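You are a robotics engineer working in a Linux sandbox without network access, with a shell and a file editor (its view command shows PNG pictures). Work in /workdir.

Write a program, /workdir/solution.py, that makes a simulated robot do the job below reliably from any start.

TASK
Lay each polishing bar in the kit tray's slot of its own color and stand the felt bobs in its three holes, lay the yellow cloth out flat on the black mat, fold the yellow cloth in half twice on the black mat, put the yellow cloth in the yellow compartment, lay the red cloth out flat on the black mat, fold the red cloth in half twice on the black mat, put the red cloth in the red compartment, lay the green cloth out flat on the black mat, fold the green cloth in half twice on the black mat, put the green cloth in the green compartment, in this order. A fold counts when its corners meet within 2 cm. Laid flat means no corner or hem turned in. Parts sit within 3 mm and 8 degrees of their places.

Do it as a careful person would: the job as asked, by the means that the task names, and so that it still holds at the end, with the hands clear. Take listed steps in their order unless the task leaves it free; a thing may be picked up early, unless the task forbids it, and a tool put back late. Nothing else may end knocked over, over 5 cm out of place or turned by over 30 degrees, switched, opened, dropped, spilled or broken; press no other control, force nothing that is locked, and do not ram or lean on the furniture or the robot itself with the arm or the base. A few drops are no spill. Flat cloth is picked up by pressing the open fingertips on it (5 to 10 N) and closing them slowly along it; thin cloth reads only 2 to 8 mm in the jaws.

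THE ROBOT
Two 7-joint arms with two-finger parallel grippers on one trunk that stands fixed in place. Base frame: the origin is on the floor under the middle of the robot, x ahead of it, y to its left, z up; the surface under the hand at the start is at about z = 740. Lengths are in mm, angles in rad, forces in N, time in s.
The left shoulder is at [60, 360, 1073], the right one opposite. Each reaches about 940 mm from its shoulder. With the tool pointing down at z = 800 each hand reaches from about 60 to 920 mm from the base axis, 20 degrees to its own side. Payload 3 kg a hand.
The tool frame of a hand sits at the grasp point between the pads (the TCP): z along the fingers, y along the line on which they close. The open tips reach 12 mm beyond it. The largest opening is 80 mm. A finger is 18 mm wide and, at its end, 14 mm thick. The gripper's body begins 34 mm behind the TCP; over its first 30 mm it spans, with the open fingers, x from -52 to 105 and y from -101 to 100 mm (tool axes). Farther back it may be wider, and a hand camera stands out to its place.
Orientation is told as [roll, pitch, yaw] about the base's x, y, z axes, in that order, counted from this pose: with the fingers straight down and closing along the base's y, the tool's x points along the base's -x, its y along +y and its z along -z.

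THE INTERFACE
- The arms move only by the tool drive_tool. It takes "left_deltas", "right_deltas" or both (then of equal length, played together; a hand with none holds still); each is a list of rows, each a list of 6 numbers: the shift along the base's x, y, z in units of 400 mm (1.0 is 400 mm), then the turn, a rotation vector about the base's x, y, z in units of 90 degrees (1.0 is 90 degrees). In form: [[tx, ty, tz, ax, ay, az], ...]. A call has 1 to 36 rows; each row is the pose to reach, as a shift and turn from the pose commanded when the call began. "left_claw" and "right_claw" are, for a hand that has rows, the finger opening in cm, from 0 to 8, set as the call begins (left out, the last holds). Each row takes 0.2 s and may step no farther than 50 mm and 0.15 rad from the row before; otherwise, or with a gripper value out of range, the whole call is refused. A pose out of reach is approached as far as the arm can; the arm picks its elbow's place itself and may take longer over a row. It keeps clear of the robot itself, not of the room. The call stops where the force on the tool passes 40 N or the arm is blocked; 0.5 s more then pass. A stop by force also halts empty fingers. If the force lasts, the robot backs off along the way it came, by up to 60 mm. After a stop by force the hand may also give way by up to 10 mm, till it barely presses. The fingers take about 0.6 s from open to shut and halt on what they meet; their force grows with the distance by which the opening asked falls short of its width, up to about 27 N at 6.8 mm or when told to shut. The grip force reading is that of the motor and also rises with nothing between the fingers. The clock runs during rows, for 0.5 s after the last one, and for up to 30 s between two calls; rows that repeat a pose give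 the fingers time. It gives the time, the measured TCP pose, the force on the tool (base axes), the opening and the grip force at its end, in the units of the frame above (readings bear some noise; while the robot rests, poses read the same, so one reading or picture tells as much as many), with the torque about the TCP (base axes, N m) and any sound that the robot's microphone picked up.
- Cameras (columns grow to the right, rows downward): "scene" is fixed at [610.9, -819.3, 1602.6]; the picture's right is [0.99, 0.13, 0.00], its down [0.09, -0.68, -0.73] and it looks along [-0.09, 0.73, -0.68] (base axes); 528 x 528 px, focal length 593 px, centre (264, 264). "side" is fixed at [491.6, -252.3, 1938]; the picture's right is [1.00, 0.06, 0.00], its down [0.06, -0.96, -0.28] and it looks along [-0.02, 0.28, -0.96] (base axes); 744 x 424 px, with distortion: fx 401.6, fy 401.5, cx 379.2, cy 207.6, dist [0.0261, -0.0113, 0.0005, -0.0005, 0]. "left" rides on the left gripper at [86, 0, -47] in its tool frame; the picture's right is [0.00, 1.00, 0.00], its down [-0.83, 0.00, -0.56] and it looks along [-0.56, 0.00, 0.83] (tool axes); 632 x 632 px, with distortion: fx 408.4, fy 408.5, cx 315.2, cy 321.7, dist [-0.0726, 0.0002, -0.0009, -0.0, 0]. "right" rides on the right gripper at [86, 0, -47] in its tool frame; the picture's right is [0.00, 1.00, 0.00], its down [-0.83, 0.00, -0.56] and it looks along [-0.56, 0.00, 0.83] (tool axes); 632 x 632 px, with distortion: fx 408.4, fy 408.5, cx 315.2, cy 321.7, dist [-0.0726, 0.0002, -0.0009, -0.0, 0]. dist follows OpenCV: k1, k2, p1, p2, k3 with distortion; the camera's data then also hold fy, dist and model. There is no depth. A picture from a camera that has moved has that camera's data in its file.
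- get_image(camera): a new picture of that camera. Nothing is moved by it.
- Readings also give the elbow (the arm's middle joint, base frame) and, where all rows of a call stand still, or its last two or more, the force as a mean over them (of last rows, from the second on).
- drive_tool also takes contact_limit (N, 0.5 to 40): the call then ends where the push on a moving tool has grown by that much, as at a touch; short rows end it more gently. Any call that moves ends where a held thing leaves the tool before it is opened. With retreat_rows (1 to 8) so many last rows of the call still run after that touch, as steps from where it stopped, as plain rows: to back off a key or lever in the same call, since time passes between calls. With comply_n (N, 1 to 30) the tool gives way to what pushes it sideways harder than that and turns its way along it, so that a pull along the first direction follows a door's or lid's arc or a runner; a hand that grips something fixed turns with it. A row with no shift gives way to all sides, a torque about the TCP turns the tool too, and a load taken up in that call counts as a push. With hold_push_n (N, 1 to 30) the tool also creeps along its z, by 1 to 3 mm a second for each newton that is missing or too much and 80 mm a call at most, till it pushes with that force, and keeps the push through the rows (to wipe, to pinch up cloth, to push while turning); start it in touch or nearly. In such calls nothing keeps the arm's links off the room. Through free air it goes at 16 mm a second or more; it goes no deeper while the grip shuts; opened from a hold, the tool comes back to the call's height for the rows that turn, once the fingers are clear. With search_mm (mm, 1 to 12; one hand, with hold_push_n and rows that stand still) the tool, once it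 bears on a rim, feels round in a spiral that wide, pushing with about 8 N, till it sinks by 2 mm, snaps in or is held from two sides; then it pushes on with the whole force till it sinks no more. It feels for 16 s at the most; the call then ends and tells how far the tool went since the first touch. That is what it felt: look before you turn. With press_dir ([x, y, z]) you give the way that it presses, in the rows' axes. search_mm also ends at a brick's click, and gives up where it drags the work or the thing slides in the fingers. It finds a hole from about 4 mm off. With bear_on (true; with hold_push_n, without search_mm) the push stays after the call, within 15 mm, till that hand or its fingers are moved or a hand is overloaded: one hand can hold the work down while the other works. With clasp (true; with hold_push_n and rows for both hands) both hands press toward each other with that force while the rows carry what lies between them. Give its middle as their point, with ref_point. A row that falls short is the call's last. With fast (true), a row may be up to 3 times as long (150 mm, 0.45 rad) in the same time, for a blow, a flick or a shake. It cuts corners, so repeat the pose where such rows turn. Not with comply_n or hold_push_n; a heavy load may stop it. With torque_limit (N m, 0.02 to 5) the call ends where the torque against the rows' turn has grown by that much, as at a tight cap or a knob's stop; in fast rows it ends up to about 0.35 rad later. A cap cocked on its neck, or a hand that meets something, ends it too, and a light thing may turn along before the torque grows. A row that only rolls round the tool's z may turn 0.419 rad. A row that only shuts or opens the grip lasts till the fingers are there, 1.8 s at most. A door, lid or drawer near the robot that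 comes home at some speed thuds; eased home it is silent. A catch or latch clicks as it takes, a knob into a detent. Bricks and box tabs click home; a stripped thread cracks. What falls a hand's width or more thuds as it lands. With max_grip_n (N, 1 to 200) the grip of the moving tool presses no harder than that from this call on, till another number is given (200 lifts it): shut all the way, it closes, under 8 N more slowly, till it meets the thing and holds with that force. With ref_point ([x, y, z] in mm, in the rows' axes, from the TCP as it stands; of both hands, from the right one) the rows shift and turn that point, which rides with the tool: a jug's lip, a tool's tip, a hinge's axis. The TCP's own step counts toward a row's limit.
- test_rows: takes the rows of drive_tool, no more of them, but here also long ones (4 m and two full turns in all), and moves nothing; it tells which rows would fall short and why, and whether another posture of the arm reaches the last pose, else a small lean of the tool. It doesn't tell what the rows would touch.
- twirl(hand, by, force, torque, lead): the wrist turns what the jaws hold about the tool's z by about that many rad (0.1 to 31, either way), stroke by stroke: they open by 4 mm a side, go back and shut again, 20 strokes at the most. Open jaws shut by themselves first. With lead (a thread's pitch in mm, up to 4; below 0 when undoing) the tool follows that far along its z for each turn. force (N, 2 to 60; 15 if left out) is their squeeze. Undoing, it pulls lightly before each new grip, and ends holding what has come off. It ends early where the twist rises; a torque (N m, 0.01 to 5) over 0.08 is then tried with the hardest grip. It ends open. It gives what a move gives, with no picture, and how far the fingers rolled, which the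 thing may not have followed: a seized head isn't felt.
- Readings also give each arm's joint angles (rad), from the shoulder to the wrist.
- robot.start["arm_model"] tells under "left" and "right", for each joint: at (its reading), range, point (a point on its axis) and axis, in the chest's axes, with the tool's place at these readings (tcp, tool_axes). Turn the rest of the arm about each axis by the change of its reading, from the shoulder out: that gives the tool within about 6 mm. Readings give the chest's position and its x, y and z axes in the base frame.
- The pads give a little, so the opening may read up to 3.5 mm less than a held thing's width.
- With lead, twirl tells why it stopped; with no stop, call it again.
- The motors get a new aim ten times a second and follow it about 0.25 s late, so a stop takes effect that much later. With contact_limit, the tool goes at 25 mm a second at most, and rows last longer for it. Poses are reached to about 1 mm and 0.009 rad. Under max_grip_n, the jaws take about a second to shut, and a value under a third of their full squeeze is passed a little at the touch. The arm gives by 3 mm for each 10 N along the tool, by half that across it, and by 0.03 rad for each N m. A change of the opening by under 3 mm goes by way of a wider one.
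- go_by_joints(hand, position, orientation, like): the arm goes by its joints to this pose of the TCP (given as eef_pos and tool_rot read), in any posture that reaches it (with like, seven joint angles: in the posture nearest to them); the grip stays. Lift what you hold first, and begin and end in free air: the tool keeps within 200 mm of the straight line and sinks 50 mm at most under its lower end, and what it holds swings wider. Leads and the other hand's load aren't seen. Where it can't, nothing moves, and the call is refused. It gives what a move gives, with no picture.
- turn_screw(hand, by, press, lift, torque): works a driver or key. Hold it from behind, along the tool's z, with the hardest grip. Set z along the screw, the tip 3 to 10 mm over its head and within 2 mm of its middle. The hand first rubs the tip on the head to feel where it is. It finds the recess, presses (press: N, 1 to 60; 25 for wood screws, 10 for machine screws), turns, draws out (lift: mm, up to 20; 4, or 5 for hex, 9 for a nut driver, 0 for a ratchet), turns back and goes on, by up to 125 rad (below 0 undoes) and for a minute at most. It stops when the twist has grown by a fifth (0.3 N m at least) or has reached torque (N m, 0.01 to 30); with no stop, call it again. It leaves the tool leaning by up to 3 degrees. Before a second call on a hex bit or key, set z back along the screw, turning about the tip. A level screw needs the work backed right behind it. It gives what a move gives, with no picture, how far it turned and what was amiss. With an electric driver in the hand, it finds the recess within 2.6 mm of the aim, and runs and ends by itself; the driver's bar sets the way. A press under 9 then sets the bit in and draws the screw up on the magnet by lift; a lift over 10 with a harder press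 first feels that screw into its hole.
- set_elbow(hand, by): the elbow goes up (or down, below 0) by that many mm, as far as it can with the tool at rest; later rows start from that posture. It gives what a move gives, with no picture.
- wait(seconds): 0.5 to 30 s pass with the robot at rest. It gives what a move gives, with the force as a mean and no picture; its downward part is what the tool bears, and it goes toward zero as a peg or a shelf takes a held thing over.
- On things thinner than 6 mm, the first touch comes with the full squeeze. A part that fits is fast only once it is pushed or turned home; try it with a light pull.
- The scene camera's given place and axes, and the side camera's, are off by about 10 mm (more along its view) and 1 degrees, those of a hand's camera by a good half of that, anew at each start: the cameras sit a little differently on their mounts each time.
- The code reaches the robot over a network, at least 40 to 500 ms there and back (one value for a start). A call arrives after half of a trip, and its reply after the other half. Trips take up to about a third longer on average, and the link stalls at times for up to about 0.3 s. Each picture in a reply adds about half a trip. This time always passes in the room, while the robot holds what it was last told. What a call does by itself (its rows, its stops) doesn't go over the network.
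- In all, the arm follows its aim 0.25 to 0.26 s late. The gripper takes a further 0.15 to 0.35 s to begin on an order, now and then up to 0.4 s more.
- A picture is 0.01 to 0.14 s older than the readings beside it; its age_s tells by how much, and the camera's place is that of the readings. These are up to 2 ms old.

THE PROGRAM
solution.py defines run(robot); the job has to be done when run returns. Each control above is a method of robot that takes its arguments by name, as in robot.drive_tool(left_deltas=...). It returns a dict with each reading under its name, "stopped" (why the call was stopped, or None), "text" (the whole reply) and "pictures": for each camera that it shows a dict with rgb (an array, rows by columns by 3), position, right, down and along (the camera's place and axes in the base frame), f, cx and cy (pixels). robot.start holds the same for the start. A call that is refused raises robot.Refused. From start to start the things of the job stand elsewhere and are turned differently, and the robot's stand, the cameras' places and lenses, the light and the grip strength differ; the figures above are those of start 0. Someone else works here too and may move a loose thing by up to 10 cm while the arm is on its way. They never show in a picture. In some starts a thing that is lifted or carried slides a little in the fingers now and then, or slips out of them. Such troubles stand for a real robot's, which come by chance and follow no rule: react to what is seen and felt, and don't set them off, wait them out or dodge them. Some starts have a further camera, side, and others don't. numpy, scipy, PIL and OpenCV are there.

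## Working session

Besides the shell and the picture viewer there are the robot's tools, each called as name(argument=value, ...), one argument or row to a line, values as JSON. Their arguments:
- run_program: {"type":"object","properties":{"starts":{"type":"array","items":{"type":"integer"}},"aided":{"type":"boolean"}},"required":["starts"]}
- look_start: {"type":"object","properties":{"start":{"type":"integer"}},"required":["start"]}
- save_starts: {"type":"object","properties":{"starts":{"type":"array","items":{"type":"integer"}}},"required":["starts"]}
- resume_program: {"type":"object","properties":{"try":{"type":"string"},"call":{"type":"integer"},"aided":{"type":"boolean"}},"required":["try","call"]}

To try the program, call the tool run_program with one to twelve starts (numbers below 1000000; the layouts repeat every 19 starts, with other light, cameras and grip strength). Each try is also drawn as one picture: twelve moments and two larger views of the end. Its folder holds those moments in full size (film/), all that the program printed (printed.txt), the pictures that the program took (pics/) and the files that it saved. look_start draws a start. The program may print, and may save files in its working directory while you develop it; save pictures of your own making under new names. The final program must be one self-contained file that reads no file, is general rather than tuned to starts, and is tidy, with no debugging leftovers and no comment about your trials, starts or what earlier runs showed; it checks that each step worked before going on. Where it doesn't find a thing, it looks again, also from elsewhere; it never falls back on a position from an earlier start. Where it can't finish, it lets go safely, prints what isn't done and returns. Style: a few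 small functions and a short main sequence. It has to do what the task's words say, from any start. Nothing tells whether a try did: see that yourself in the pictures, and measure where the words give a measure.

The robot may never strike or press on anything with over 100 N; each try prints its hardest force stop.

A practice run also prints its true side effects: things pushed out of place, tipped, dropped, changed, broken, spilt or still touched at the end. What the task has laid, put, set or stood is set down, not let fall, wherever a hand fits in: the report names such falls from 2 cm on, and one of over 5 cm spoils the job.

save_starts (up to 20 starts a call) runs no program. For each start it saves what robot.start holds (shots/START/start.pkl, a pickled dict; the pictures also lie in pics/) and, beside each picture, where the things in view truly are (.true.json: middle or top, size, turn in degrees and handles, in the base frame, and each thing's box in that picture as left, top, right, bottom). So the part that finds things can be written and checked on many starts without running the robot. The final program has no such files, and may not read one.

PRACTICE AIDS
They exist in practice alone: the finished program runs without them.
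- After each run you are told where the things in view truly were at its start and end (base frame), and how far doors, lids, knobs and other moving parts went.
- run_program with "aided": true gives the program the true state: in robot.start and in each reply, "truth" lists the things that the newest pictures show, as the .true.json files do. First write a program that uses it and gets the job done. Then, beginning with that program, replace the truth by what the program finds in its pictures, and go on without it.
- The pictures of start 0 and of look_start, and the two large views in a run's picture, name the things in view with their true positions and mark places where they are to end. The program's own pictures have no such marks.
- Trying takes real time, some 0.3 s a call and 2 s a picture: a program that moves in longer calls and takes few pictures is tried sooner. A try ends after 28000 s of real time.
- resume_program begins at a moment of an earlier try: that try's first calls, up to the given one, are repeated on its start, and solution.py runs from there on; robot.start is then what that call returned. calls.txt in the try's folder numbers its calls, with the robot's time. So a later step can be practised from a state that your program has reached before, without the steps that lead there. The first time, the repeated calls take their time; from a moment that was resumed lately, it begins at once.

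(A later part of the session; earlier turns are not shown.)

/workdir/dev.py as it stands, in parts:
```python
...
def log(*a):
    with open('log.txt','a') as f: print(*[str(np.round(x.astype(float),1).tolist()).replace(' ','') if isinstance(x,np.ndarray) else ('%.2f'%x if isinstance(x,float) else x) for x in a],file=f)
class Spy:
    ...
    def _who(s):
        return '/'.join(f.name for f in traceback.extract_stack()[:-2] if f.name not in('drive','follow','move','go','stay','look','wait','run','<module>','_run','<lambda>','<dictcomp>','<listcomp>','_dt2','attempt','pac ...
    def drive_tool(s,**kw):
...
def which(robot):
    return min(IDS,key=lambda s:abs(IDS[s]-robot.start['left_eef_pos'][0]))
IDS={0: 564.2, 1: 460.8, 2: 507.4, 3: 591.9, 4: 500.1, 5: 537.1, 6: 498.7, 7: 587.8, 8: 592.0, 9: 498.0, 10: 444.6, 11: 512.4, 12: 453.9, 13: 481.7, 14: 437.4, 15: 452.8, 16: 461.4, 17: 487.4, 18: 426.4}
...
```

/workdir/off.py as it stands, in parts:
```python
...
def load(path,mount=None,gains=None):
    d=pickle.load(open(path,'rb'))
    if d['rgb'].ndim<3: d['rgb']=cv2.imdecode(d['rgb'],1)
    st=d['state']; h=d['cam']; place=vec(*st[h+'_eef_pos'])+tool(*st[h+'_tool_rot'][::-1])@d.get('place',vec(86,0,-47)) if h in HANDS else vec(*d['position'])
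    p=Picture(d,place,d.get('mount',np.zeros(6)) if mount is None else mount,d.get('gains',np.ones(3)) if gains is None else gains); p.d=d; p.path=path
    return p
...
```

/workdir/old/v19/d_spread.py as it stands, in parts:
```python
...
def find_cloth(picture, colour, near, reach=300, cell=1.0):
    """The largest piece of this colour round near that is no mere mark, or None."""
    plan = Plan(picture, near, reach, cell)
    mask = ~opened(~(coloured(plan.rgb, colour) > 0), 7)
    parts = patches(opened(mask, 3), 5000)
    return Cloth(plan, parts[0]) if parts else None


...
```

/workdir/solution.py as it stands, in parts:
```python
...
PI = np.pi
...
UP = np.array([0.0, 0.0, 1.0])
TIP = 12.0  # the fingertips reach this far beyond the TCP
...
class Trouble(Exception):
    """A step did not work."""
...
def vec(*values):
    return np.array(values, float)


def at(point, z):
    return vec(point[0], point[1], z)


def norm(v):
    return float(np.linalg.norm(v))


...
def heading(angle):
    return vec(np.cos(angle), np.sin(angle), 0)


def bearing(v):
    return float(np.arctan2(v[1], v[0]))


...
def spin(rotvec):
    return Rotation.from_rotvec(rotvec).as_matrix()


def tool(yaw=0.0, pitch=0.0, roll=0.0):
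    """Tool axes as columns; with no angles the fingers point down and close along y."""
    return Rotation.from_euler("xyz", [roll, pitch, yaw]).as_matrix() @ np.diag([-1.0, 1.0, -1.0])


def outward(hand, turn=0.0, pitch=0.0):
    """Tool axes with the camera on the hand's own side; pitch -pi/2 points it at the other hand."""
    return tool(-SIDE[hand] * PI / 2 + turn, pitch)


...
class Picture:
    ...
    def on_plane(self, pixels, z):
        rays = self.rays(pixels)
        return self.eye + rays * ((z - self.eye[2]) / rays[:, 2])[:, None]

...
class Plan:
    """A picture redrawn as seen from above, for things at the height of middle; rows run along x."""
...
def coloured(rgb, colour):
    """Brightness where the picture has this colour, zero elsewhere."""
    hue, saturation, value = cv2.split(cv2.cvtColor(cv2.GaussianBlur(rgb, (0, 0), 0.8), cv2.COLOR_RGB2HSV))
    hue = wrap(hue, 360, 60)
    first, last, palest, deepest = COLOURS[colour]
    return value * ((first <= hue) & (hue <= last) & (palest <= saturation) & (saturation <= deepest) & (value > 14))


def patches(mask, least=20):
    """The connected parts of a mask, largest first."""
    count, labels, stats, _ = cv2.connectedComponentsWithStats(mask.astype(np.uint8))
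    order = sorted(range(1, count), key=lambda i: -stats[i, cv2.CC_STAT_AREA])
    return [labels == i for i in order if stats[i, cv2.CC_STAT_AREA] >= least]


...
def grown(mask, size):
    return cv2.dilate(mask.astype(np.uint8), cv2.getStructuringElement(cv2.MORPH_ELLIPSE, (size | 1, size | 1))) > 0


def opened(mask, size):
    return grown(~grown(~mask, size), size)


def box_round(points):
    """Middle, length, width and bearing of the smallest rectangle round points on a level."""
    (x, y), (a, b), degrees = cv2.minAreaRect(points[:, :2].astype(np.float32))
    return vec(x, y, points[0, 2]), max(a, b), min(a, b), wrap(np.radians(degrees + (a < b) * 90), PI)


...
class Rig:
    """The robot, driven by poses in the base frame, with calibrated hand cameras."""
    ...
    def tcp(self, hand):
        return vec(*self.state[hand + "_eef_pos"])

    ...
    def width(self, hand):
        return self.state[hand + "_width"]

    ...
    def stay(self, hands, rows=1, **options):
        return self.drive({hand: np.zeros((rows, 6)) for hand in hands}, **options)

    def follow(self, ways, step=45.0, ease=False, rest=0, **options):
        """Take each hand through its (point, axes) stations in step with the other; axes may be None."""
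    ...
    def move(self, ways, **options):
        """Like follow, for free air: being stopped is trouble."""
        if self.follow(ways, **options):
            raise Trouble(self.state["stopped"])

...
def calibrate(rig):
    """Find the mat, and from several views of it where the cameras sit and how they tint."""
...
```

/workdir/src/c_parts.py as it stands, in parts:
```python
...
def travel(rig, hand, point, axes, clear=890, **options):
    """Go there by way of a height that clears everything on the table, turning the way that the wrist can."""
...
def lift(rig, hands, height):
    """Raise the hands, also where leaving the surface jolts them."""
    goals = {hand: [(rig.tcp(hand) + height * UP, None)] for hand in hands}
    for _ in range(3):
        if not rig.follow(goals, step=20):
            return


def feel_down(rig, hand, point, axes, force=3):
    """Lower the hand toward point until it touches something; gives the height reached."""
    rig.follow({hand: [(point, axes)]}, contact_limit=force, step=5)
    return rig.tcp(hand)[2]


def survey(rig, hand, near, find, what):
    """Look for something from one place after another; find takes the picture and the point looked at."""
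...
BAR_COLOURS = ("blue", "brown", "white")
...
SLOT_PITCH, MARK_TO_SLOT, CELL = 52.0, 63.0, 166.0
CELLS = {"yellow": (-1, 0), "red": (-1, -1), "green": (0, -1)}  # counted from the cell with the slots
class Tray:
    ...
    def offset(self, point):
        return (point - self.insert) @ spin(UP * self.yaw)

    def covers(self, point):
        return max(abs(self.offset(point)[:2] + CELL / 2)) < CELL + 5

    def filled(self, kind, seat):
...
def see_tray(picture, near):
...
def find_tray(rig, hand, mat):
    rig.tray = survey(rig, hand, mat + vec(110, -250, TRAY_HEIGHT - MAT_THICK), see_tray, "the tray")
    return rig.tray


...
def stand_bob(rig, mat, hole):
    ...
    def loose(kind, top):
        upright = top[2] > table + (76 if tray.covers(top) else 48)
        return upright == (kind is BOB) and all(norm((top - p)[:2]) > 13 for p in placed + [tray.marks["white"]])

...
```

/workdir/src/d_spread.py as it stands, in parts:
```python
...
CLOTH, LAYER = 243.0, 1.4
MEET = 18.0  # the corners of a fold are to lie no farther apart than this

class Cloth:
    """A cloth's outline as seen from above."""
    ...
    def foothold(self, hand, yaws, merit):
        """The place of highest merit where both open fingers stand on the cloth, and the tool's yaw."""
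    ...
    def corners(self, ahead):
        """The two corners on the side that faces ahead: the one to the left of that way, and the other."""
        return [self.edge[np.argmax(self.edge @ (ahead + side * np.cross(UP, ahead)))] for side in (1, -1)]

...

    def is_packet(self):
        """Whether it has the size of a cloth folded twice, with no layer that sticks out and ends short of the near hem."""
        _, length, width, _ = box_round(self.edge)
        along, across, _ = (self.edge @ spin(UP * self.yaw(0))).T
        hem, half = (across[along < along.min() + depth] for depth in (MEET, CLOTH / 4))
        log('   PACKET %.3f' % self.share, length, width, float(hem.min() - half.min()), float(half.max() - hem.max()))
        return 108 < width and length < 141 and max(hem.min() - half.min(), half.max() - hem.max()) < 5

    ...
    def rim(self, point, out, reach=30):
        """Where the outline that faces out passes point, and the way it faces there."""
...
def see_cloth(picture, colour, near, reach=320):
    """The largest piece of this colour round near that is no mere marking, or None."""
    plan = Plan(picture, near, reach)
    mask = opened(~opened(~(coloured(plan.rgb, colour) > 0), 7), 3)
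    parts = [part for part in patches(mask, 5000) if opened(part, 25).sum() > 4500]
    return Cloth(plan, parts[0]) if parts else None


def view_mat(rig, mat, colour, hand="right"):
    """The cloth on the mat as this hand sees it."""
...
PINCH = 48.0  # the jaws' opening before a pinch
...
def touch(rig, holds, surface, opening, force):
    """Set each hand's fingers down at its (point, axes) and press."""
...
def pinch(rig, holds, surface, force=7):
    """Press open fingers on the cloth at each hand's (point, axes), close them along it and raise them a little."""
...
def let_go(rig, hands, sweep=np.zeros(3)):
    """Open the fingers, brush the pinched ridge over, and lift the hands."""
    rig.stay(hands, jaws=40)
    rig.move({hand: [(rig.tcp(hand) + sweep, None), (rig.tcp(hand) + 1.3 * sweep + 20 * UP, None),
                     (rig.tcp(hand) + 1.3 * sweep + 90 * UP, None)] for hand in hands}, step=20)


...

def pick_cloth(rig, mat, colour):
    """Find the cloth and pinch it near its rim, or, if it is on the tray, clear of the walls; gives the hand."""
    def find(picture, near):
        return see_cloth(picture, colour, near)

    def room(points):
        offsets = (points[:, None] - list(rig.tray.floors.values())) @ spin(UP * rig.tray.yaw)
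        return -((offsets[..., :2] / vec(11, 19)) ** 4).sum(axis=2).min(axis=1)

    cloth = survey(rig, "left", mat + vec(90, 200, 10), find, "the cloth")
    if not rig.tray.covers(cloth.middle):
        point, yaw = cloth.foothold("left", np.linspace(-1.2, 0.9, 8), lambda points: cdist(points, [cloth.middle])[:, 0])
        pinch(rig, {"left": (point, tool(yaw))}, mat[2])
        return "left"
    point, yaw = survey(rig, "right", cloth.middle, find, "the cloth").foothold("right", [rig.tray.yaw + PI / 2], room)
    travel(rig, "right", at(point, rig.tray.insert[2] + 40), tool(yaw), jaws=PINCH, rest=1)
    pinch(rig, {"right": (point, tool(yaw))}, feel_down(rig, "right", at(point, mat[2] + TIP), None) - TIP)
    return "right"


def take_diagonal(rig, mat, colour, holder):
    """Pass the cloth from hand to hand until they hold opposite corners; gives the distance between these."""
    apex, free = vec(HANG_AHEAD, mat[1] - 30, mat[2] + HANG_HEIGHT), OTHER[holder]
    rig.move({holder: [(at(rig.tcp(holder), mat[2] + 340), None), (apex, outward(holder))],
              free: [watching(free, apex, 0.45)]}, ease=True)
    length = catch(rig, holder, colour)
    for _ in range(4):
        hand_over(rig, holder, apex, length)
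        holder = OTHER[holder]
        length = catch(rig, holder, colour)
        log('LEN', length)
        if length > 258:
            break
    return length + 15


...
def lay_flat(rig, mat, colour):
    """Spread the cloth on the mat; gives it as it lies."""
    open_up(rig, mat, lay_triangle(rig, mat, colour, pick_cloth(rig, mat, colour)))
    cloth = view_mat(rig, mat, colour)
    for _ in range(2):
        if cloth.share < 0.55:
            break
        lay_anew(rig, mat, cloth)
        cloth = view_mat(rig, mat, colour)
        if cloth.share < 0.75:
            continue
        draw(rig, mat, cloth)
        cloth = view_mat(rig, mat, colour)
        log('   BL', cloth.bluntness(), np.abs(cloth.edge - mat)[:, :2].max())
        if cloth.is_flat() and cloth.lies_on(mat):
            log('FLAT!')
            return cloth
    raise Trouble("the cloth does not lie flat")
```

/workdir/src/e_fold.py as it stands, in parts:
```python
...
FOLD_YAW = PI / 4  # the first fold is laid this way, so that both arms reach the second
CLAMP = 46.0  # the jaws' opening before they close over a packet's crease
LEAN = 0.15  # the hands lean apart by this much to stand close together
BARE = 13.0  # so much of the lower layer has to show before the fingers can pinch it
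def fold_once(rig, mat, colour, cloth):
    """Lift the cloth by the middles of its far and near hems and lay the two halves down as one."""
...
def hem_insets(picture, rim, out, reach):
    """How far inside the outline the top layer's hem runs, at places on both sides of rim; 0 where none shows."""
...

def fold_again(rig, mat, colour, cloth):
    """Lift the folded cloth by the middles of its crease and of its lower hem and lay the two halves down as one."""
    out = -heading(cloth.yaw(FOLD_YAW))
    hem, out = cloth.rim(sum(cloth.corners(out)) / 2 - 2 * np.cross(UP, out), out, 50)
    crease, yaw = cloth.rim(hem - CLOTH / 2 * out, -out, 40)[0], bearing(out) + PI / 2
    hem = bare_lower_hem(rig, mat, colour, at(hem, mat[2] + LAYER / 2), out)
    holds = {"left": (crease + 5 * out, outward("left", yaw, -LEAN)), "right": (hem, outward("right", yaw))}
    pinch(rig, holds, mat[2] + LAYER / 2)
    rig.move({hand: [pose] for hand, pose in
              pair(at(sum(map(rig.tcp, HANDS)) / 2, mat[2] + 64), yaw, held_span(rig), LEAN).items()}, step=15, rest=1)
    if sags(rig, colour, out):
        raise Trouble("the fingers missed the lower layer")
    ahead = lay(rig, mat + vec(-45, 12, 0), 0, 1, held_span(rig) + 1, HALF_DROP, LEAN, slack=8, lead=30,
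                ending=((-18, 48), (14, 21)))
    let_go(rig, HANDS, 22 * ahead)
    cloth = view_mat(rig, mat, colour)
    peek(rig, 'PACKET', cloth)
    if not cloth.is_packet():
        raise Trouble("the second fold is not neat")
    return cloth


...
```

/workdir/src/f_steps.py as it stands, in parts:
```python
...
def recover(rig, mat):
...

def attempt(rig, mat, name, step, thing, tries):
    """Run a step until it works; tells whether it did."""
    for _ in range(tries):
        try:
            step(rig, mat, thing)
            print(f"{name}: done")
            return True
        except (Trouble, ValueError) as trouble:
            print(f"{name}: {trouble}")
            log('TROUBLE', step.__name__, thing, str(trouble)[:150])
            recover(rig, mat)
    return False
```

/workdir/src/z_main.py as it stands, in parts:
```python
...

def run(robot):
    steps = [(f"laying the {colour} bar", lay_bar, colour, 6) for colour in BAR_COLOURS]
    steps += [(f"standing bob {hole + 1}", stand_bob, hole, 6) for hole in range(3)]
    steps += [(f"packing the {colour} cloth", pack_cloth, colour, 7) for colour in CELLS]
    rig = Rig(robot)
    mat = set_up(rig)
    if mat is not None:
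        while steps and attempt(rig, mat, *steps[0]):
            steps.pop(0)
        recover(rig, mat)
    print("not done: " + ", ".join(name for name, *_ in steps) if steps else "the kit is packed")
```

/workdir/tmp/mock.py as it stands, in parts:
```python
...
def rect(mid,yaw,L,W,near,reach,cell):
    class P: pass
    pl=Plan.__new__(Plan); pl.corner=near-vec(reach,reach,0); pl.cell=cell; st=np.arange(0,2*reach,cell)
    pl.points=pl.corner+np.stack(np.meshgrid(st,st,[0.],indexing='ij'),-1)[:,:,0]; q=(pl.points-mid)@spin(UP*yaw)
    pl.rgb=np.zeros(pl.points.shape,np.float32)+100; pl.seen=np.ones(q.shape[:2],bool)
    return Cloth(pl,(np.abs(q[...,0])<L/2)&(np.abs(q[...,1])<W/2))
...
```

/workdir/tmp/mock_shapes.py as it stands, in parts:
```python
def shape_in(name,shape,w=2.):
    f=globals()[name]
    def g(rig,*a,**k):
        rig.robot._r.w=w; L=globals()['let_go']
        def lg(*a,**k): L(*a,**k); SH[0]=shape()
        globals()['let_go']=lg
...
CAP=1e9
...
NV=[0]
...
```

View /workdir/tmp/m.png

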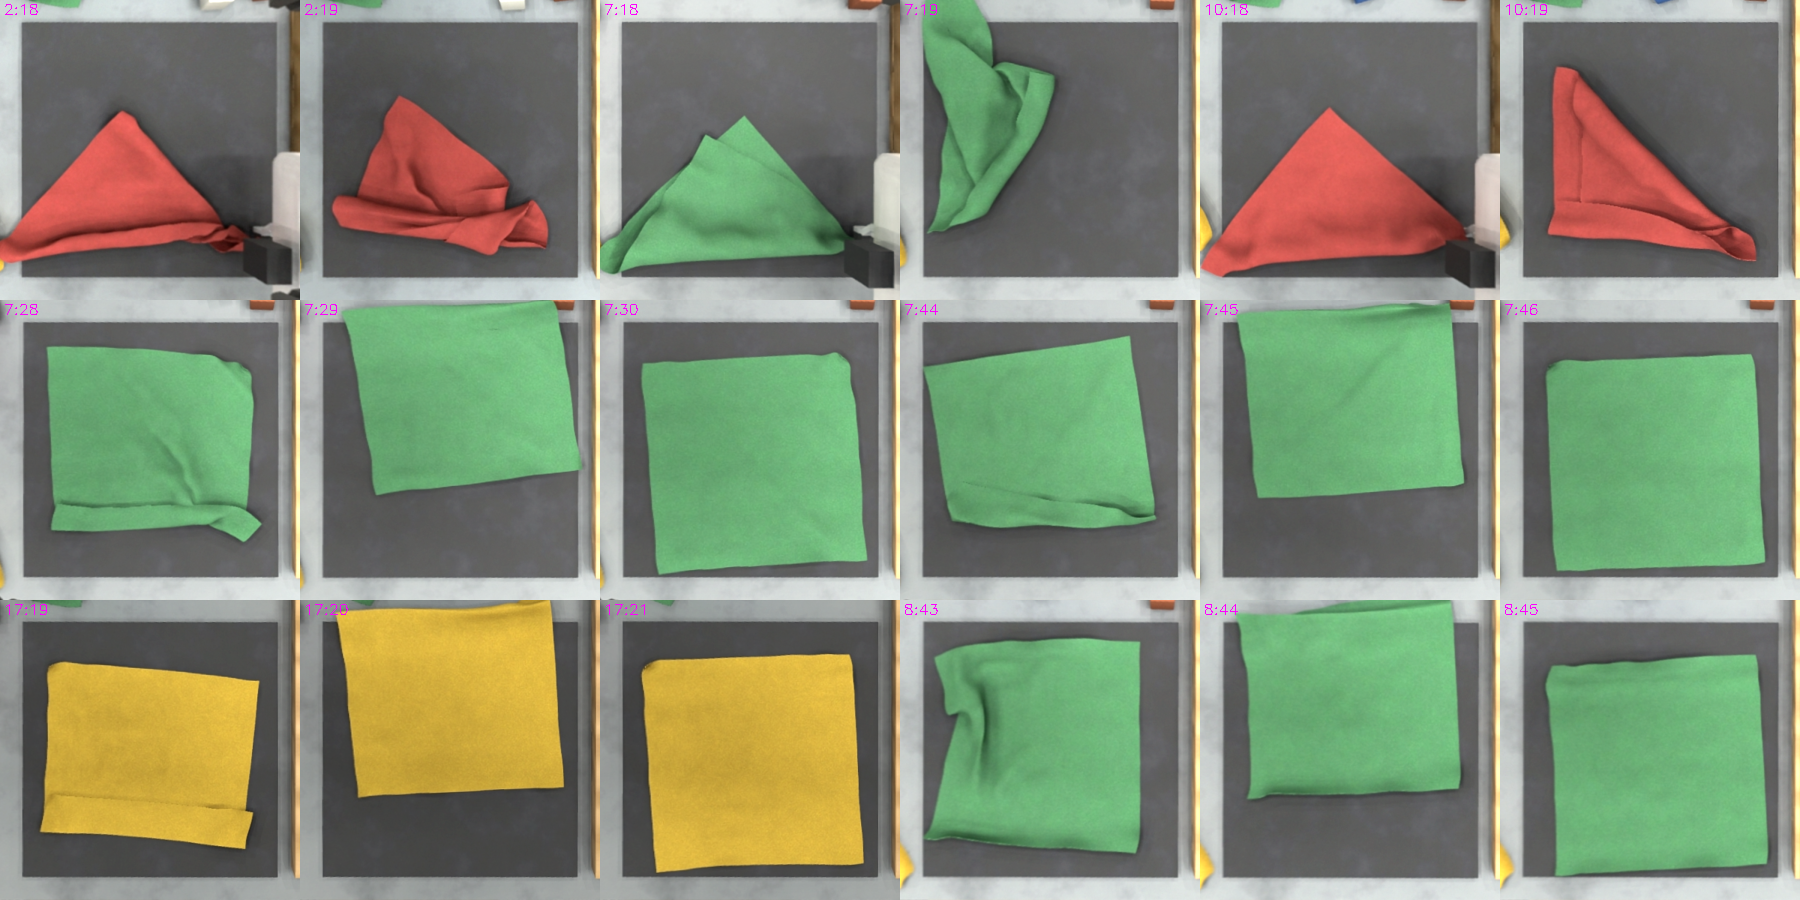

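```bash
cd /workdir && python3 - <<'E'
p='src/d_spread.py'; s=open(p).read()
s=s.replace('MEET = 18.0','MEET = 17.5')
s=s.replace('''    def is_packet(self):
        """Whether it has the size of a cloth folded twice, with no layer that sticks out and ends short of the near hem."""''','''    def is_packet(self, slack):
        """Whether it has the size of a cloth folded twice, and no layer at its sides ends short of the near hem."""''')
s=s.replace("return 108 < width and length < 141 and max(hem.min() - half.min(), half.max() - hem.max()) < 5","return max(108 - width, length - 141, hem.min() - half.min() - 5, half.max() - hem.max() - 5) < slack")
old=s[s.index('def pick_cloth'):s.index('def take_diagonal')]
new='''def find_cloth(rig, hand, colour, near):
    def find(picture, target):
        rig.tray = see_tray(picture, rig.tray.insert) or rig.tray
        return see_cloth(picture, colour, target)

    return survey(rig, hand, near, find, "the cloth")


def pick_from_tray(rig, mat, cloth):
    """Pinch the cloth with the right hand where the fingers are clear of the tray's walls."""
    def room(points):
        offsets = (points[:, None] - list(rig.tray.floors.values())) @ spin(UP * rig.tray.yaw)
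        return -((offsets[..., :2] / vec(11, 19)) ** 4).sum(axis=2).min(axis=1)

    point, yaw = cloth.foothold("right", [rig.tray.yaw + PI / 2], room)
    travel(rig, "right", at(point, rig.tray.insert[2] + 40), tool(yaw), jaws=PINCH, rest=1)
    pinch(rig, {"right": (point, tool(yaw))}, feel_down(rig, "right", at(point, mat[2] + TIP), None) - TIP)


def pick_cloth(rig, mat, colour):
    """Find the cloth and pinch it, if it can be, near its rim and away from the tray; gives the hand."""
    def merit(points):
        return cdist(points, [cloth.middle])[:, 0] + 3 * np.minimum(rig.tray.distance(points) - 70, 0)

    cloth = find_cloth(rig, "left", colour, mat + vec(90, 200, 10))
    if rig.tray.distance(cloth.middle) < 0:
        pick_from_tray(rig, mat, find_cloth(rig, "right", colour, cloth.middle))
        return "right"
    point, yaw = cloth.foothold("left", np.linspace(-1.2, 0.9, 8), merit)
    pinch(rig, {"left": (point, tool(yaw))}, mat[2])
    return "left"


'''
s=s.replace(old,new); open(p,'w').write(s)

p='src/c_parts.py'; s=open(p).read()
s=s.replace('''    def covers(self, point):
        return max(abs(self.offset(point)[:2] + CELL / 2)) < CELL + 5
''','''    def distance(self, points):
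        """How far outside the tray's outline points lie."""
        return np.abs(self.offset(points)[..., :2] + CELL / 2).max(axis=-1) - CELL - 5
''')
s=s.replace('76 if tray.covers(top) else 48','76 if tray.distance(top) < 0 else 48')
open(p,'w').write(s)

p='src/e_fold.py'; s=open(p).read()
s=s.replace("CLAMP = 46.0  # the jaws' opening before they close over a packet's crease\n","CLAMP = 52.0  # the jaws' opening before they close over a packet's crease\nSKIM = 2.0  # the finger beyond the crease stands this much lower than the one on the packet\n")
old=s[s.index('    cloth = view_mat(rig, mat, colour)\n    peek(rig, \'PACKET\''):]
new='''    return check_packet(rig, colour, view_mat(rig, mat, colour))


def clamp_crease(rig, mat, cloth, opening):
    """Close the right hand over the packet's far crease: one finger stands still on top, the other skims the mat.

    Tells whether the layers lie smoothly between the jaws.
    """
    ahead, force = heading(cloth.yaw(0)), 4
    edge, out = cloth.rim(sum(cloth.corners(ahead)) / 2, ahead)

    def pose(gap):
        roll = spin(SKIM / (gap + 14) * np.cross(UP, out))
        return at(edge - (opening - 4 - gap / 2) * out, rig.tcp("right")[2]), roll @ outward("right", bearing(out))

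    touch(rig, {"right": pose(opening)}, mat[2] + 1.5, opening, force)
    for gap in np.linspace(opening, 0, 8)[1:]:
        rig.follow({"right": [pose(max(gap, 4))]}, step=2.5, jaws=gap, hold_push_n=force)
    for _ in range(3):
        rig.stay(["right"], jaws=0)
        lift(rig, ["right"], 2.5)
        log('CLAMP', rig.width('right'))
        if rig.width("right") < 7.5:
            return rig.width("right") > 1.5
        rig.stay(["right"], jaws=20)
    return False


def lay_packet(rig, tray, colour, opening):
    """Lift the clamped packet and lay it into its compartment, its hems trailing over the near wall."""
    floor, ahead = tray.floors[colour], heading(tray.yaw)
    depth = CLOTH / 2 - opening + np.interp(rig.width("right"), [3, 5.5], [17, 6])  # a thin hold is a shallow one
    way = [(floor + along * ahead + up * UP, spin(tilt * np.cross(UP, ahead)) @ outward("right", tray.yaw))
           for along, up, tilt in ((-102, depth + 95, 0.25), (-102, depth + 40, 0.25), (-72, depth + 22, 0.25),
                                   (depth - 98, 62, 0.2), (depth - 58, 24, 0))]
    lift(rig, ["right"], 25)
    rig.go("right", at(rig.tcp("right") - 40 * ahead, way[0][0][2]), way[-1][1], step=25, ease=True, rest=1)
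    log('HANGW', rig.width('right'))
    if rig.width("right") < 0.7:
        raise Trouble("the cloth slipped out of the fingers")
    rig.go("right", *way[0], step=25, ease=True, rest=2)
    rig.move({"right": way[1:]}, step=15, ease=True)
    let_go(rig, ["right"], 8 * ahead)


def check_compartment(rig, colour, slack=0.0):
    """Make sure that the cloth lies neatly folded in its compartment."""
    middle = rig.tray.floors[colour] + 4 * LAYER * UP
    travel(rig, "right", *rig.viewpoint("right", middle, 330, tool(0, 0.55)), jaws=80, rest=1)
    cloth = see_packet(rig.look("right"), colour, middle)
    log('STOWED %.3f' % cloth.share, *box_round(cloth.edge), cloth.middle - middle, slack)
    if norm(cloth.middle - middle) > 21 + slack:
        raise Trouble("the cloth does not lie in its compartment")
    check_packet(rig, colour, cloth, slack)


def put_away(rig, mat, colour, cloth):
    tray = find_tray(rig, "right", mat)
    for opening in (CLAMP, CLAMP + 3, CLAMP + 6):
        if clamp_crease(rig, mat, cloth, opening):
            lay_packet(rig, tray, colour, opening)
            return check_compartment(rig, colour)
        let_go(rig, ["right"], 15 * heading(cloth.yaw(0)))
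        cloth = check_packet(rig, colour, view_mat(rig, mat, colour))
    raise Trouble("the fingers get no hold of the folded cloth")


def pack_cloth(rig, mat, colour):
    cloth = lay_flat(rig, mat, colour)
    cloth = fold_once(rig, mat, colour, cloth)
    cloth = fold_again(rig, mat, colour, cloth)
    put_away(rig, mat, colour, cloth)
'''
s=s.replace(old,new)
s=s.replace('def fold_again(','''def see_packet(picture, colour, near):
    """The folded cloth round near, without the coloured border of a compartment."""
    plan = Plan(picture, near, 110)
    mask = coloured(plan.rgb, colour) > 0
    parts = patches(opened(~opened(~mask, 5), 21), 5000)
    if not parts:
        raise Trouble("the cloth is not where it was laid")
    return Cloth(plan, mask & grown(parts[0], 9))


def check_packet(rig, colour, cloth, slack=0.0):
    """Make sure, by its outline and by a close look at its hems, that the corners of the folded cloth meet."""
    if not cloth.is_packet(slack):
        raise Trouble("the layers do not lie on each other")
    rig.go("right", *rig.viewpoint("right", cloth.middle - vec(40, 40, 0), 200, tool(PI / 4, 0.1)), rest=1)
    picture, ahead, left = rig.look("right"), heading(cloth.yaw(0)), heading(cloth.yaw(0) + PI / 2)
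    close = see_packet(picture, colour, cloth.middle)
    rims = [close.rim(close.corners(-ahead)[0] + 35 * along, out, 25) for along, out in ((left, -ahead), (ahead, -left))]
    gap = norm([np.median(hem_insets(picture, *rim, 17)) for rim in rims])
    log('GAP', gap)
    if gap > MEET + slack:
        raise Trouble(f"the corners are {gap:.0f} mm apart")
    return cloth


def fold_again(''')
open(p,'w').write(s)

p='src/f_steps.py'; s=open(p).read()
old=s[s.index('def attempt'):]
new='''def works(rig, mat, name, action, *arguments):
    """Tell whether an action goes through; if it does not, say why and clear the hands."""
    try:
        action(*arguments)
        return True
    except (Trouble, ValueError) as trouble:
        print(f"{name}: {trouble}")
        log('TROUBLE', action.__name__, name.split()[-2], str(trouble)[:150])
        recover(rig, mat)
        return False


def next_step(rig, mat, done):
    """The number of the step that follows those done, or of an earlier one whose cloth has been upset since."""
    for number, step in enumerate(done[:-1]):
        if step.action is pack_cloth and not works(rig, mat, step.name, check_compartment, rig, step.thing, 4):
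            return number
    return len(done)


def work_through(rig, mat, steps):
    """Take the steps in their order, each until it works; gives those that are left."""
    number, tries = 0, [step.tries for step in steps]
    while number < len(steps) and tries[number]:
        step = steps[number]
        tries[number] -= 1
        peek(rig, 'TRY', step)
        if works(rig, mat, step.name, step.action, rig, mat, step.thing):
            print(f"{step.name}: done")
            log('DONE', step.thing, True)
            number = next_step(rig, mat, steps[:number + 1])
    recover(rig, mat)
    return steps[number:]


def set_up(rig):
    """The middle of the mat, once the cameras are calibrated on it, or None."""
    for _ in range(3):
        try:
            return calibrate(rig)
        except Trouble as trouble:
            print(f"looking at the mat: {trouble}")
    return None
'''
s=s.replace(old,new)
s=s.replace('the job\n\n','the job\n\nStep = namedtuple("Step", "name action thing tries")\n\n\n')
open(p,'w').write(s)
open('src/z_main.py','w').write('''

def run(robot):
    steps = [Step(f"laying the {colour} bar", lay_bar, colour, 6) for colour in BAR_COLOURS]
    steps += [Step(f"standing bob {hole + 1}", stand_bob, hole, 6) for hole in range(3)]
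    steps += [Step(f"packing the {colour} cloth", pack_cloth, colour, 9) for colour in CELLS]
    rig = Rig(robot)
    mat = set_up(rig)
    if mat is not None:
        steps = work_through(rig, mat, steps)
    print("not done: " + ", ".join(step.name for step in steps) if steps else "the kit is packed")
''')
E
cat > build.sh <<'E'
#!/bin/bash
# build.sh EXPERIMENT.py -> solution.py with dev helpers;  build.sh -> final
cd /workdir
if [ -z "$1" ]; then cat src/[a-z]_*.py | grep -v -E '^\s*(log|peek)\(' > solution.py; else cat src/[a-z]_*.py dev.py "$1" > solution.py; fi
python3 -m py_compile solution.py && wc -l solution.py
E
cat > exp/e17.py <<'E'
class Stop(BaseException): pass
CAP=1130; NV=[0]
_dt=Spy.drive_tool
def _dt2(s,**kw):
    if s.last['t']>CAP: raise Stop()
    return _dt(s,**kw)
Spy.drive_tool=_dt2
def peek(rig,tag,x=None):
    global CLAMP
    if tag=='TRY' and x.action is pack_cloth:
        if rig.state['t']>CAP-150: raise Stop()
        NV[0]+=1; CLAMP=(52,56)[NV[0]%2]; log('VARIANT',x.thing,CLAMP)
_su=set_up
def set_up(rig):
    mat=_su(rig); log('mat',mat); return mat
_run=run
def run(robot):
    robot=Spy(robot); w=which(robot); known=abs(IDS[w]-robot.start['left_eef_pos'][0])<.15 and robot.start.get('truth') is not None
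    NV[0]=w; log('layout',w)
    try:
        if w in (0,1,3,5,6,9,15):
            rig=Rig(robot); mat=set_up(rig); find_tray(rig,'right',mat)
            order=[('yellow','red','red','green'),('red','red','green','green'),('green','green','yellow','yellow')][w%3 if w!=3 and w!=9 else 1+(w==9)]
            work_through(rig,mat,[Step(f'the {c} cloth',pack_cloth,c,5) for c in order])
        else: _run(robot)
    except Stop: log('CAP')
    except Exception: log(traceback.format_exc())
E
cat > tmp/neat3.py <<'E'
from off import *
import sys
A=[a for a in pickle.load(open('tmp/pk.pkl','rb')) if '026' in a[1]]
class R:
    def go(s,*a,**k): pass
    def viewpoint(s,*a): return 0,0
    def look(s,h): return s.p
import off; LG=[]; off.log=lambda *a:LG.append(a)
for t,d,n in A:
    p=load(f'{d}/s{n:03d}.pkl'); mat=[vec(*eval(l.split()[1])) for l in open(d+'/log.txt') if l.startswith('mat ')][0]
    z=mat[2]+2 if t=='P' else mat[2]+8.6
    near=mat+2*UP if t=='P' else p.on_plane([[316,322]],z)[0]
    cs=[(c,col) for c,col in ((see_cloth(p,col,at(near,z),95 if t=='S' else 150),col) for col in CELLS) if c]
    c,col=min(cs,key=lambda c:norm(c[0].middle-near))
    if t=='S': c=see_packet(p,col,near)
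    r=R(); r.p=load(f'{d}/s{n+1:03d}.pkl'); LG.clear()
    try: check_packet(r,col,c); m='ok'
    except Trouble as e: m=str(e)
    print(t,d[-7:],n,'off%.0f'%norm(c.middle-near),np.round(LG[-1][1:],1),m)
E
./py tmp/neat3.py; cat tmp/s2.py
```

```text
P _start0 29 off26 [0.] ok
S _start0 35 off17 [153.6 135.6  13.9   0. ] the layers do not lie on each other
P _start0 53 off25 [14.6] ok
S _start0 59 off6 [11.] ok
P _start1 31 off27 [6.] ok
S _start1 37 off8 [7.8] ok
P start10 38 off26 [5.6] ok
S start10 44 off2 [0.] ok
P start15 29 off26 [141.7 136.7  18.4   0. ] the layers do not lie on each other
S start15 35 off13 [153.6 136.7  29.1  26.7] the layers do not lie on each other
P start17 39 off28 [5.8] ok
S start17 45 off20 [143.5 131.8  13.9   0. ] the layers do not lie on each other
P _start2 37 off24 [139.1 138.5  26.    0. ] the layers do not lie on each other
S _start2 43 off16 [27.7] the corners are 28 mm apart
P _start3 26 off29 [11.9] ok
S _start3 32 off31 [19.8] the corners are 20 mm apart
P _start4 28 off32 [134.9 134.3   1.7   9.2] the layers do not lie on each other
S _start4 34 off12 [140.  134.   10.7   5.7] the layers do not lie on each other
P _start4 52 off31 [6.6] ok
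S _start4 58 off35 [204.2 134.9  14.3  38.5] the layers do not lie on each other
P _start5 28 off33 [12.3] ok
S _start5 34 off15 [21.8] the corners are 22 mm apart
P _start6 26 off25 [6.6] ok
S _start6 32 off26 [0.] ok
P _start8 26 off25 [135.4 131.    0.5   5.9] the layers do not lie on each other
S _start8 32 off41 [195.5 150.7  22.6  57.3] the layers do not lie on each other
P _start8 52 off25 [7.6] ok
import re,sys,glob
run=sys.argv[1]
for s in sys.argv[2:]:
    L=open(f'runs/{run}_start{s}/log.txt').read().split('\n'); o=''; pic=0; who=''; t=0; q=False
    for i,l in enumerate(L):
        m=re.match(r't(\d+) ',l)
        if m: t=int(m.group(1))
        w=l.split()
        if l.startswith('  pic'): pic=w[1]; who=w[3] if len(w)>3 else ''
        if l.startswith('VARIANT'): o+='\n  t%d V %s'%(t,','.join(w[1:]))
        if l.startswith('LEN'): o+=' L%d'%float(w[1])
        if l.startswith('CLOTH'):
            prev=[x for x in L[max(0,i-12):i] if re.match(r't\d+ ',x) and 'view_mat' not in x and 'park' not in x]
            tag=prev[-1].split()[1] if prev else ''; q=True
            tag='T' if 'triangle' in who else 'd' if 'draw' in tag else 'O' if 'open_up' in tag else 'A' if 'anew' in tag else 'F' if 'fold' in tag else 'c' if 'centre' in tag else '?'
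            o+=' %s%s:%s'%(tag,pic,w[1][1:4] if w[1][0]=='0' else '1')
        if l.startswith('   blunt') and L[i+1].startswith('   BL'): o+=str([int(float(x)) for x in w[1][1:-1].split(',')]).replace(' ','')
        if l.startswith('   QUAD') and q and tag in 'dFc': q=False; o+='Q'+str([int(float(x)) for x in w[1][1:-1].split(',')]).replace(' ','')+'s%d'%float(w[-1])
        if l.startswith('FLAT!'): o+=' FLAT!\n      '
        if l.startswith('BARED'): o+=' B%s:%d'%(pic,float(w[3]))
        if l.startswith('UNDER'): o+=' U%s:%s'%(pic,w[1])
        if l.startswith('   PACKET'): o+=' P%dx%d'%(float(w[2]),float(w[3]))
        if l.startswith('LEVER'): o+=' lv%.1f/%d'%(float(w[1]),float(w[2]))
        if l.startswith('CLAMP'): o+=' CL%s:%s'%(pic,w[1])
        if l.startswith('HANGW'): o+=' H'+w[1]
        if l.startswith('STOWED'): o+=' ST%s:%s %dx%d'%(pic,w[1],float(w[3]),float(w[4]))
        if l.startswith('TROUBLE'): o+=' !'+re.sub(r'stopped in row \d+ ','',' '.join(w[1 if w[0][-1]=='2' else 3:]))[:42]
        if l.startswith('DONE') and w[1] in('yellow','red','green'): o+=' '+l
    print(s,o)
```

```bash
cd /workdir && python3 - <<'E'
p='src/e_fold.py'; s=open(p).read()
s=s.replace("opened(~opened(~mask, 5), 21)","opened(mask, 21)")
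old=s[s.index('def check_packet'):s.index('def fold_again')]
new='''def check_corners(rig, colour, cloth, limit):
    """Make sure by a close look at its hems that the corners of the twice folded cloth meet."""
    rig.go("right", *rig.viewpoint("right", cloth.middle - vec(40, 40, 0), 200, tool(PI / 4, 0.1)), rest=1)
    picture, ahead, left = rig.look("right"), heading(cloth.yaw(0)), heading(cloth.yaw(0) + PI / 2)
    close = see_packet(picture, colour, cloth.middle)
    rims = [close.rim(close.corners(-ahead)[0] + 30 * along, out, 22) for along, out in ((left, -ahead), (ahead, -left))]
    gap = norm([np.median(hem_insets(picture, *rim, 15)) for rim in rims])
    log('GAP', gap)
    if gap > limit:
        raise Trouble(f"the corners are {gap:.0f} mm apart")


def view_packet(rig, mat, colour):
    """The twice folded cloth on the mat, if it is neat."""
    cloth = view_mat(rig, mat, colour)
    if not cloth.is_packet(0):
        raise Trouble("the second fold is not neat")
    check_corners(rig, colour, cloth, MEET)
    return cloth


'''
s=s.replace(old,new).replace("check_packet(rig, colour, view_mat(rig, mat, colour))","view_packet(rig, mat, colour)")
s=s.replace('''    if norm(cloth.middle - middle) > 21 + slack:
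        raise Trouble("the cloth does not lie in its compartment")
    check_packet(rig, colour, cloth, slack)
''','''    if norm(cloth.middle - middle) > 21 + slack or not cloth.is_packet(BORDER + slack):
        raise Trouble("the cloth does not lie neatly in its compartment")
    check_corners(rig, colour, cloth, MEET + slack)
''')
s=s.replace("LEAN = 0.15","BORDER = 5.0  # a compartment's coloured border may seem to widen the cloth by this much\nLEAN = 0.15")
open(p,'w').write(s)
E
sed -i "s/try: check_packet(r,col,c); m='ok'/ok=c.is_packet(5*(t=='S')); a=np.round(LG[-1][1:],1)\n    try: check_corners(r,col,c,MEET); m='ok'/; s/np.round(LG\[-1\]\[1:\],1),m)/ok,a,np.round(LG[-1][1:],1),m)/" tmp/neat3.py; ./py tmp/neat3.py
sed -i "s/        if l.startswith('HANGW')/        if l.startswith('GAP'): o+=' G%d'%float(w[1])\n&/; s/' P%dx%d'%(float(w\[2\]),float(w\[3\]))/' P%dx%db%d'%(float(w[2]),float(w[3]),max(map(float,w[4:] or [0])))/; s/' ST%s:%s %dx%d'%(pic,w\[1\],float(w\[3\]),float(w\[4\]))/' ST%s:%s'%(pic,w[6] if len(w)>6 else '')/" tmp/s2.py
./build.sh exp/e17.py && sed -i "s/'attempt','pack_cloth'/'attempt','works','work_through','pack_cloth'/" dev.py && ./build.sh exp/e17.py && cat >> tmp/mock_shapes.py <<'E'
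def see_packet(p,c,near): return rect(near,0,123,126,near,110,1.)
which=lambda r:2 if 'parts' in sys.argv else 1
E
./py tmp/mock.py; grep -E "TROUBLE|Trace|Error|DONE" /tmp/mock/log.txt; ./py tmp/mock.py parts; grep -E "TROUBLE|Trace|Error|DONE" /tmp/mock/log.txt; tail -3 /tmp/mock/log.txt
```

```text
P _start0 29 off26 True [132.  128.1   1.8   0. ] [0.] ok
S _start0 35 off15 False [144.6 133.   13.3   0. ] [26.1] the corners are 26 mm apart
P _start0 53 off25 True [132.  128.5   0.    0. ] [15.2] ok
S _start0 59 off6 True [124.3 119.2   0.8   0. ] [12.2] ok
P _start1 31 off27 True [127.  126.9   2.    0. ] [5.8] ok
S _start1 37 off8 True [126.2 123.6   1.4   0. ] [8.4] ok
P start10 38 off26 True [129.2 127.3   2.2   0. ] [5.8] ok
S start10 44 off2 True [124.4 120.2   0.9   0. ] [0.] ok
P start15 29 off26 False [141.7 136.7  18.4   0. ] [13.3] ok
S start15 35 off13 False [153.5 136.7  29.   25.7] [33.4] the corners are 33 mm apart
P start17 39 off28 True [129.1 125.1   0.    0. ] [5.8] ok
S start17 45 off20 True [139.3 131.8   9.7   0. ] [21.1] the corners are 21 mm apart
P _start2 37 off24 False [139.1 138.5  26.    0. ] [19.8] the corners are 20 mm apart
S _start2 43 off15 True [133.6 130.4   0.    2.7] [29.2] the corners are 29 mm apart
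P _start3 26 off29 True [132.1 129.7   0.    0. ] [12.3] ok
S _start3 32 off31 True [137.4 126.8   0.6   0. ] [20.3] the corners are 20 mm apart
P _start4 28 off32 False [134.9 134.3   1.7   9.2] [7.8] ok
S _start4 34 off10 True [134.  134.    0.3   5.7] [0.] ok
P _start4 52 off31 True [130.  128.4   0.    0. ] [6.6] ok
S _start4 58 off35 False [205.5 133.9  10.4  39. ] [8.8] ok
P _start5 28 off33 True [126.1 124.5   1.    0. ] [13.4] ok
S _start5 34 off13 True [129.7 126.8   0.    0. ] [22.9] the corners are 23 mm apart
P _start6 26 off25 True [131.  128.3   0.4   0. ] [6.4] ok
S _start6 32 off26 True [131.8 131.7   0.    0. ] [0.] ok
P _start8 26 off25 False [135.4 131.    0.5   5.9] [11.] ok
S _start8 32 off41 False [193.8 151.6  44.1  61.2] [5.8] ok
P _start8 52 off25 True [128. 128.   1.   0.] [7.] ok
1466 solution.py
1466 solution.py
the red cloth: done
the red cloth: done
the green cloth: done
the green cloth: done
DONE red True
DONE red True
DONE green True
DONE green True
laying the blue bar: done
laying the brown bar: done
laying the white bar: done
standing bob 1: done
standing bob 2: done
standing bob 3: done
packing the yellow cloth: done
packing the red cloth: done
packing the green cloth: done
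the kit is packed
DONE blue True
DONE brown True
DONE white True
DONE 0 True
DONE 1 True
DONE 2 True
DONE yellow True
DONE red True
DONE green True
t1041 recover/free_hands/park n1 l[430.0,430.0,1060.0] F[0,1,-1] w50.0 g0  l[0.0,0.0,-1.57]
t1042 recover/free_hands n1 r[376.4,-337.5,887.1] F[0,0,0] w50.0 g0  r[0.0,0.1,0.79]
t1044 recover/free_hands/park n6 r[430.0,-430.0,1060.0] F[0,0,0] w50.0 g0  r[0.0,0.0,1.57]solution.py:1445: UserWarning: Gimbal lock detected. Setting third angle to zero since it is not possible to uniquely determine all angles.
solution.py:1445: UserWarning: Gimbal lock detected. Setting third angle to zero since it is not possible to uniquely determine all angles.
```

```bash
cd /workdir && cp tmp/mock_shapes.py /tmp/ms.py && cat >> tmp/mock_shapes.py <<'E'
if 'tray' in sys.argv:
    _sc=see_cloth
    def see_cloth(p,c,near,reach=320):
        return rect(vec(500,-260,750),0,150,126,near,900,2.) if 0 else rect(vec(500,-260,750),0,150,126,vec(500,-260,750),reach,1.) if 'find_cloth' in [f.name for f in traceback.extract_stack()] else _sc(p,c,near,reach)
E
./py tmp/mock.py tray 2>/dev/null | head -1; grep -m12 -E "pick_|Trace|Error" /tmp/mock/log.txt | cut -c1-150; grep -n "pic .*pick_cloth" runs/026_start1/log.txt | sed -n 1,8p
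cat > /tmp/t.py <<'E'
import sys; sys.path.insert(0,'/workdir')
from off import *
import time
for n in range(40,46):
    p=load(f'/workdir/runs/026_start1/s{n:03d}.pkl'); t=time.process_time(); T=see_tray(p,vec(593,-122,774)); print(n,p.d['cam'],T and (T.insert.round(1),round(T.yaw,3)),round(time.process_time()-t,2))
E
./py /tmp/t.py
```

```text
the red cloth: done
t10 pick_cloth/find_cloth/survey/park n12 r[430.0,-430.0,1060.0] F[0,0,0] w80.1 g0  r[0.0,0.0,1.57]
t13 pick_cloth/find_cloth/survey/travel n13 l[544.5,330.7,1048.3] F[0,1,-1] w80.2 g0  l[0.0,0.36,0.0]
  pic 2 left pick_cloth/find_cloth/survey
t16 pick_cloth/find_cloth/survey/park n12 l[430.0,430.0,1060.0] F[0,1,-1] w80.2 g0  l[-0.0,0.0,-1.57]
t20 pick_cloth/find_cloth/survey/travel n13 r[501.9,-259.0,1046.2] F[0,0,0] w80.1 g0  r[-0.0,0.45,-0.0]
  pic 3 right pick_cloth/find_cloth/survey
t23 pick_cloth/pick_from_tray/travel n15 r[427.0,-287.0,814.0] F[0,0,0] w48.0 g0  r[0.0,0.0,1.57]
t27 pick_cloth/pick_from_tray/feel_down n12 r[427.0,-287.0,754.4] F[0,0,0] w48.0 g0 touch r[0.0,0.0,1.57]
t28 pick_cloth/pick_from_tray/pinch/touch n2 r[427.0,-287.0,765.4] F[0,0,0] w48.0 g0  r[0.0,0.0,1.57]
t29 pick_cloth/pick_from_tray/pinch/touch n3 r[427.0,-287.0,758.4] F[0,0,0] w48.0 g0  r[0.0,0.0,1.57]
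t31 pick_cloth/pick_from_tray/pinch/touch n3 r[427.0,-287.0,754.9] F[0,0,0] w48.0 g0  r[0.0,0.0,1.57]
t32 pick_cloth/pick_from_tray/pinch/touch/press n3 r[427.0,-287.0,754.9] F[0,0,0] w48.0 g0 T[1,0]  r[0.0,0.0,1.57]
29:  pic 11 left pick_cloth/survey
254:  pic 40 left pick_cloth/survey
256:  pic 41 left pick_cloth/survey
258:  pic 42 left pick_cloth/survey
260:  pic 43 left pick_cloth/survey
262:  pic 44 left pick_cloth/survey
265:  pic 45 right pick_cloth/survey
298:  pic 46 left pick_cloth/survey
40 left None 0.3
41 left None 0.2
42 left None 0.25
43 left None 0.16
44 left (array([ 593. , -123.4,  774. ]), np.float64(-0.006)) 0.51
45 right (array([ 593.6, -122.4,  774. ]), np.float64(-0.003)) 0.73
```

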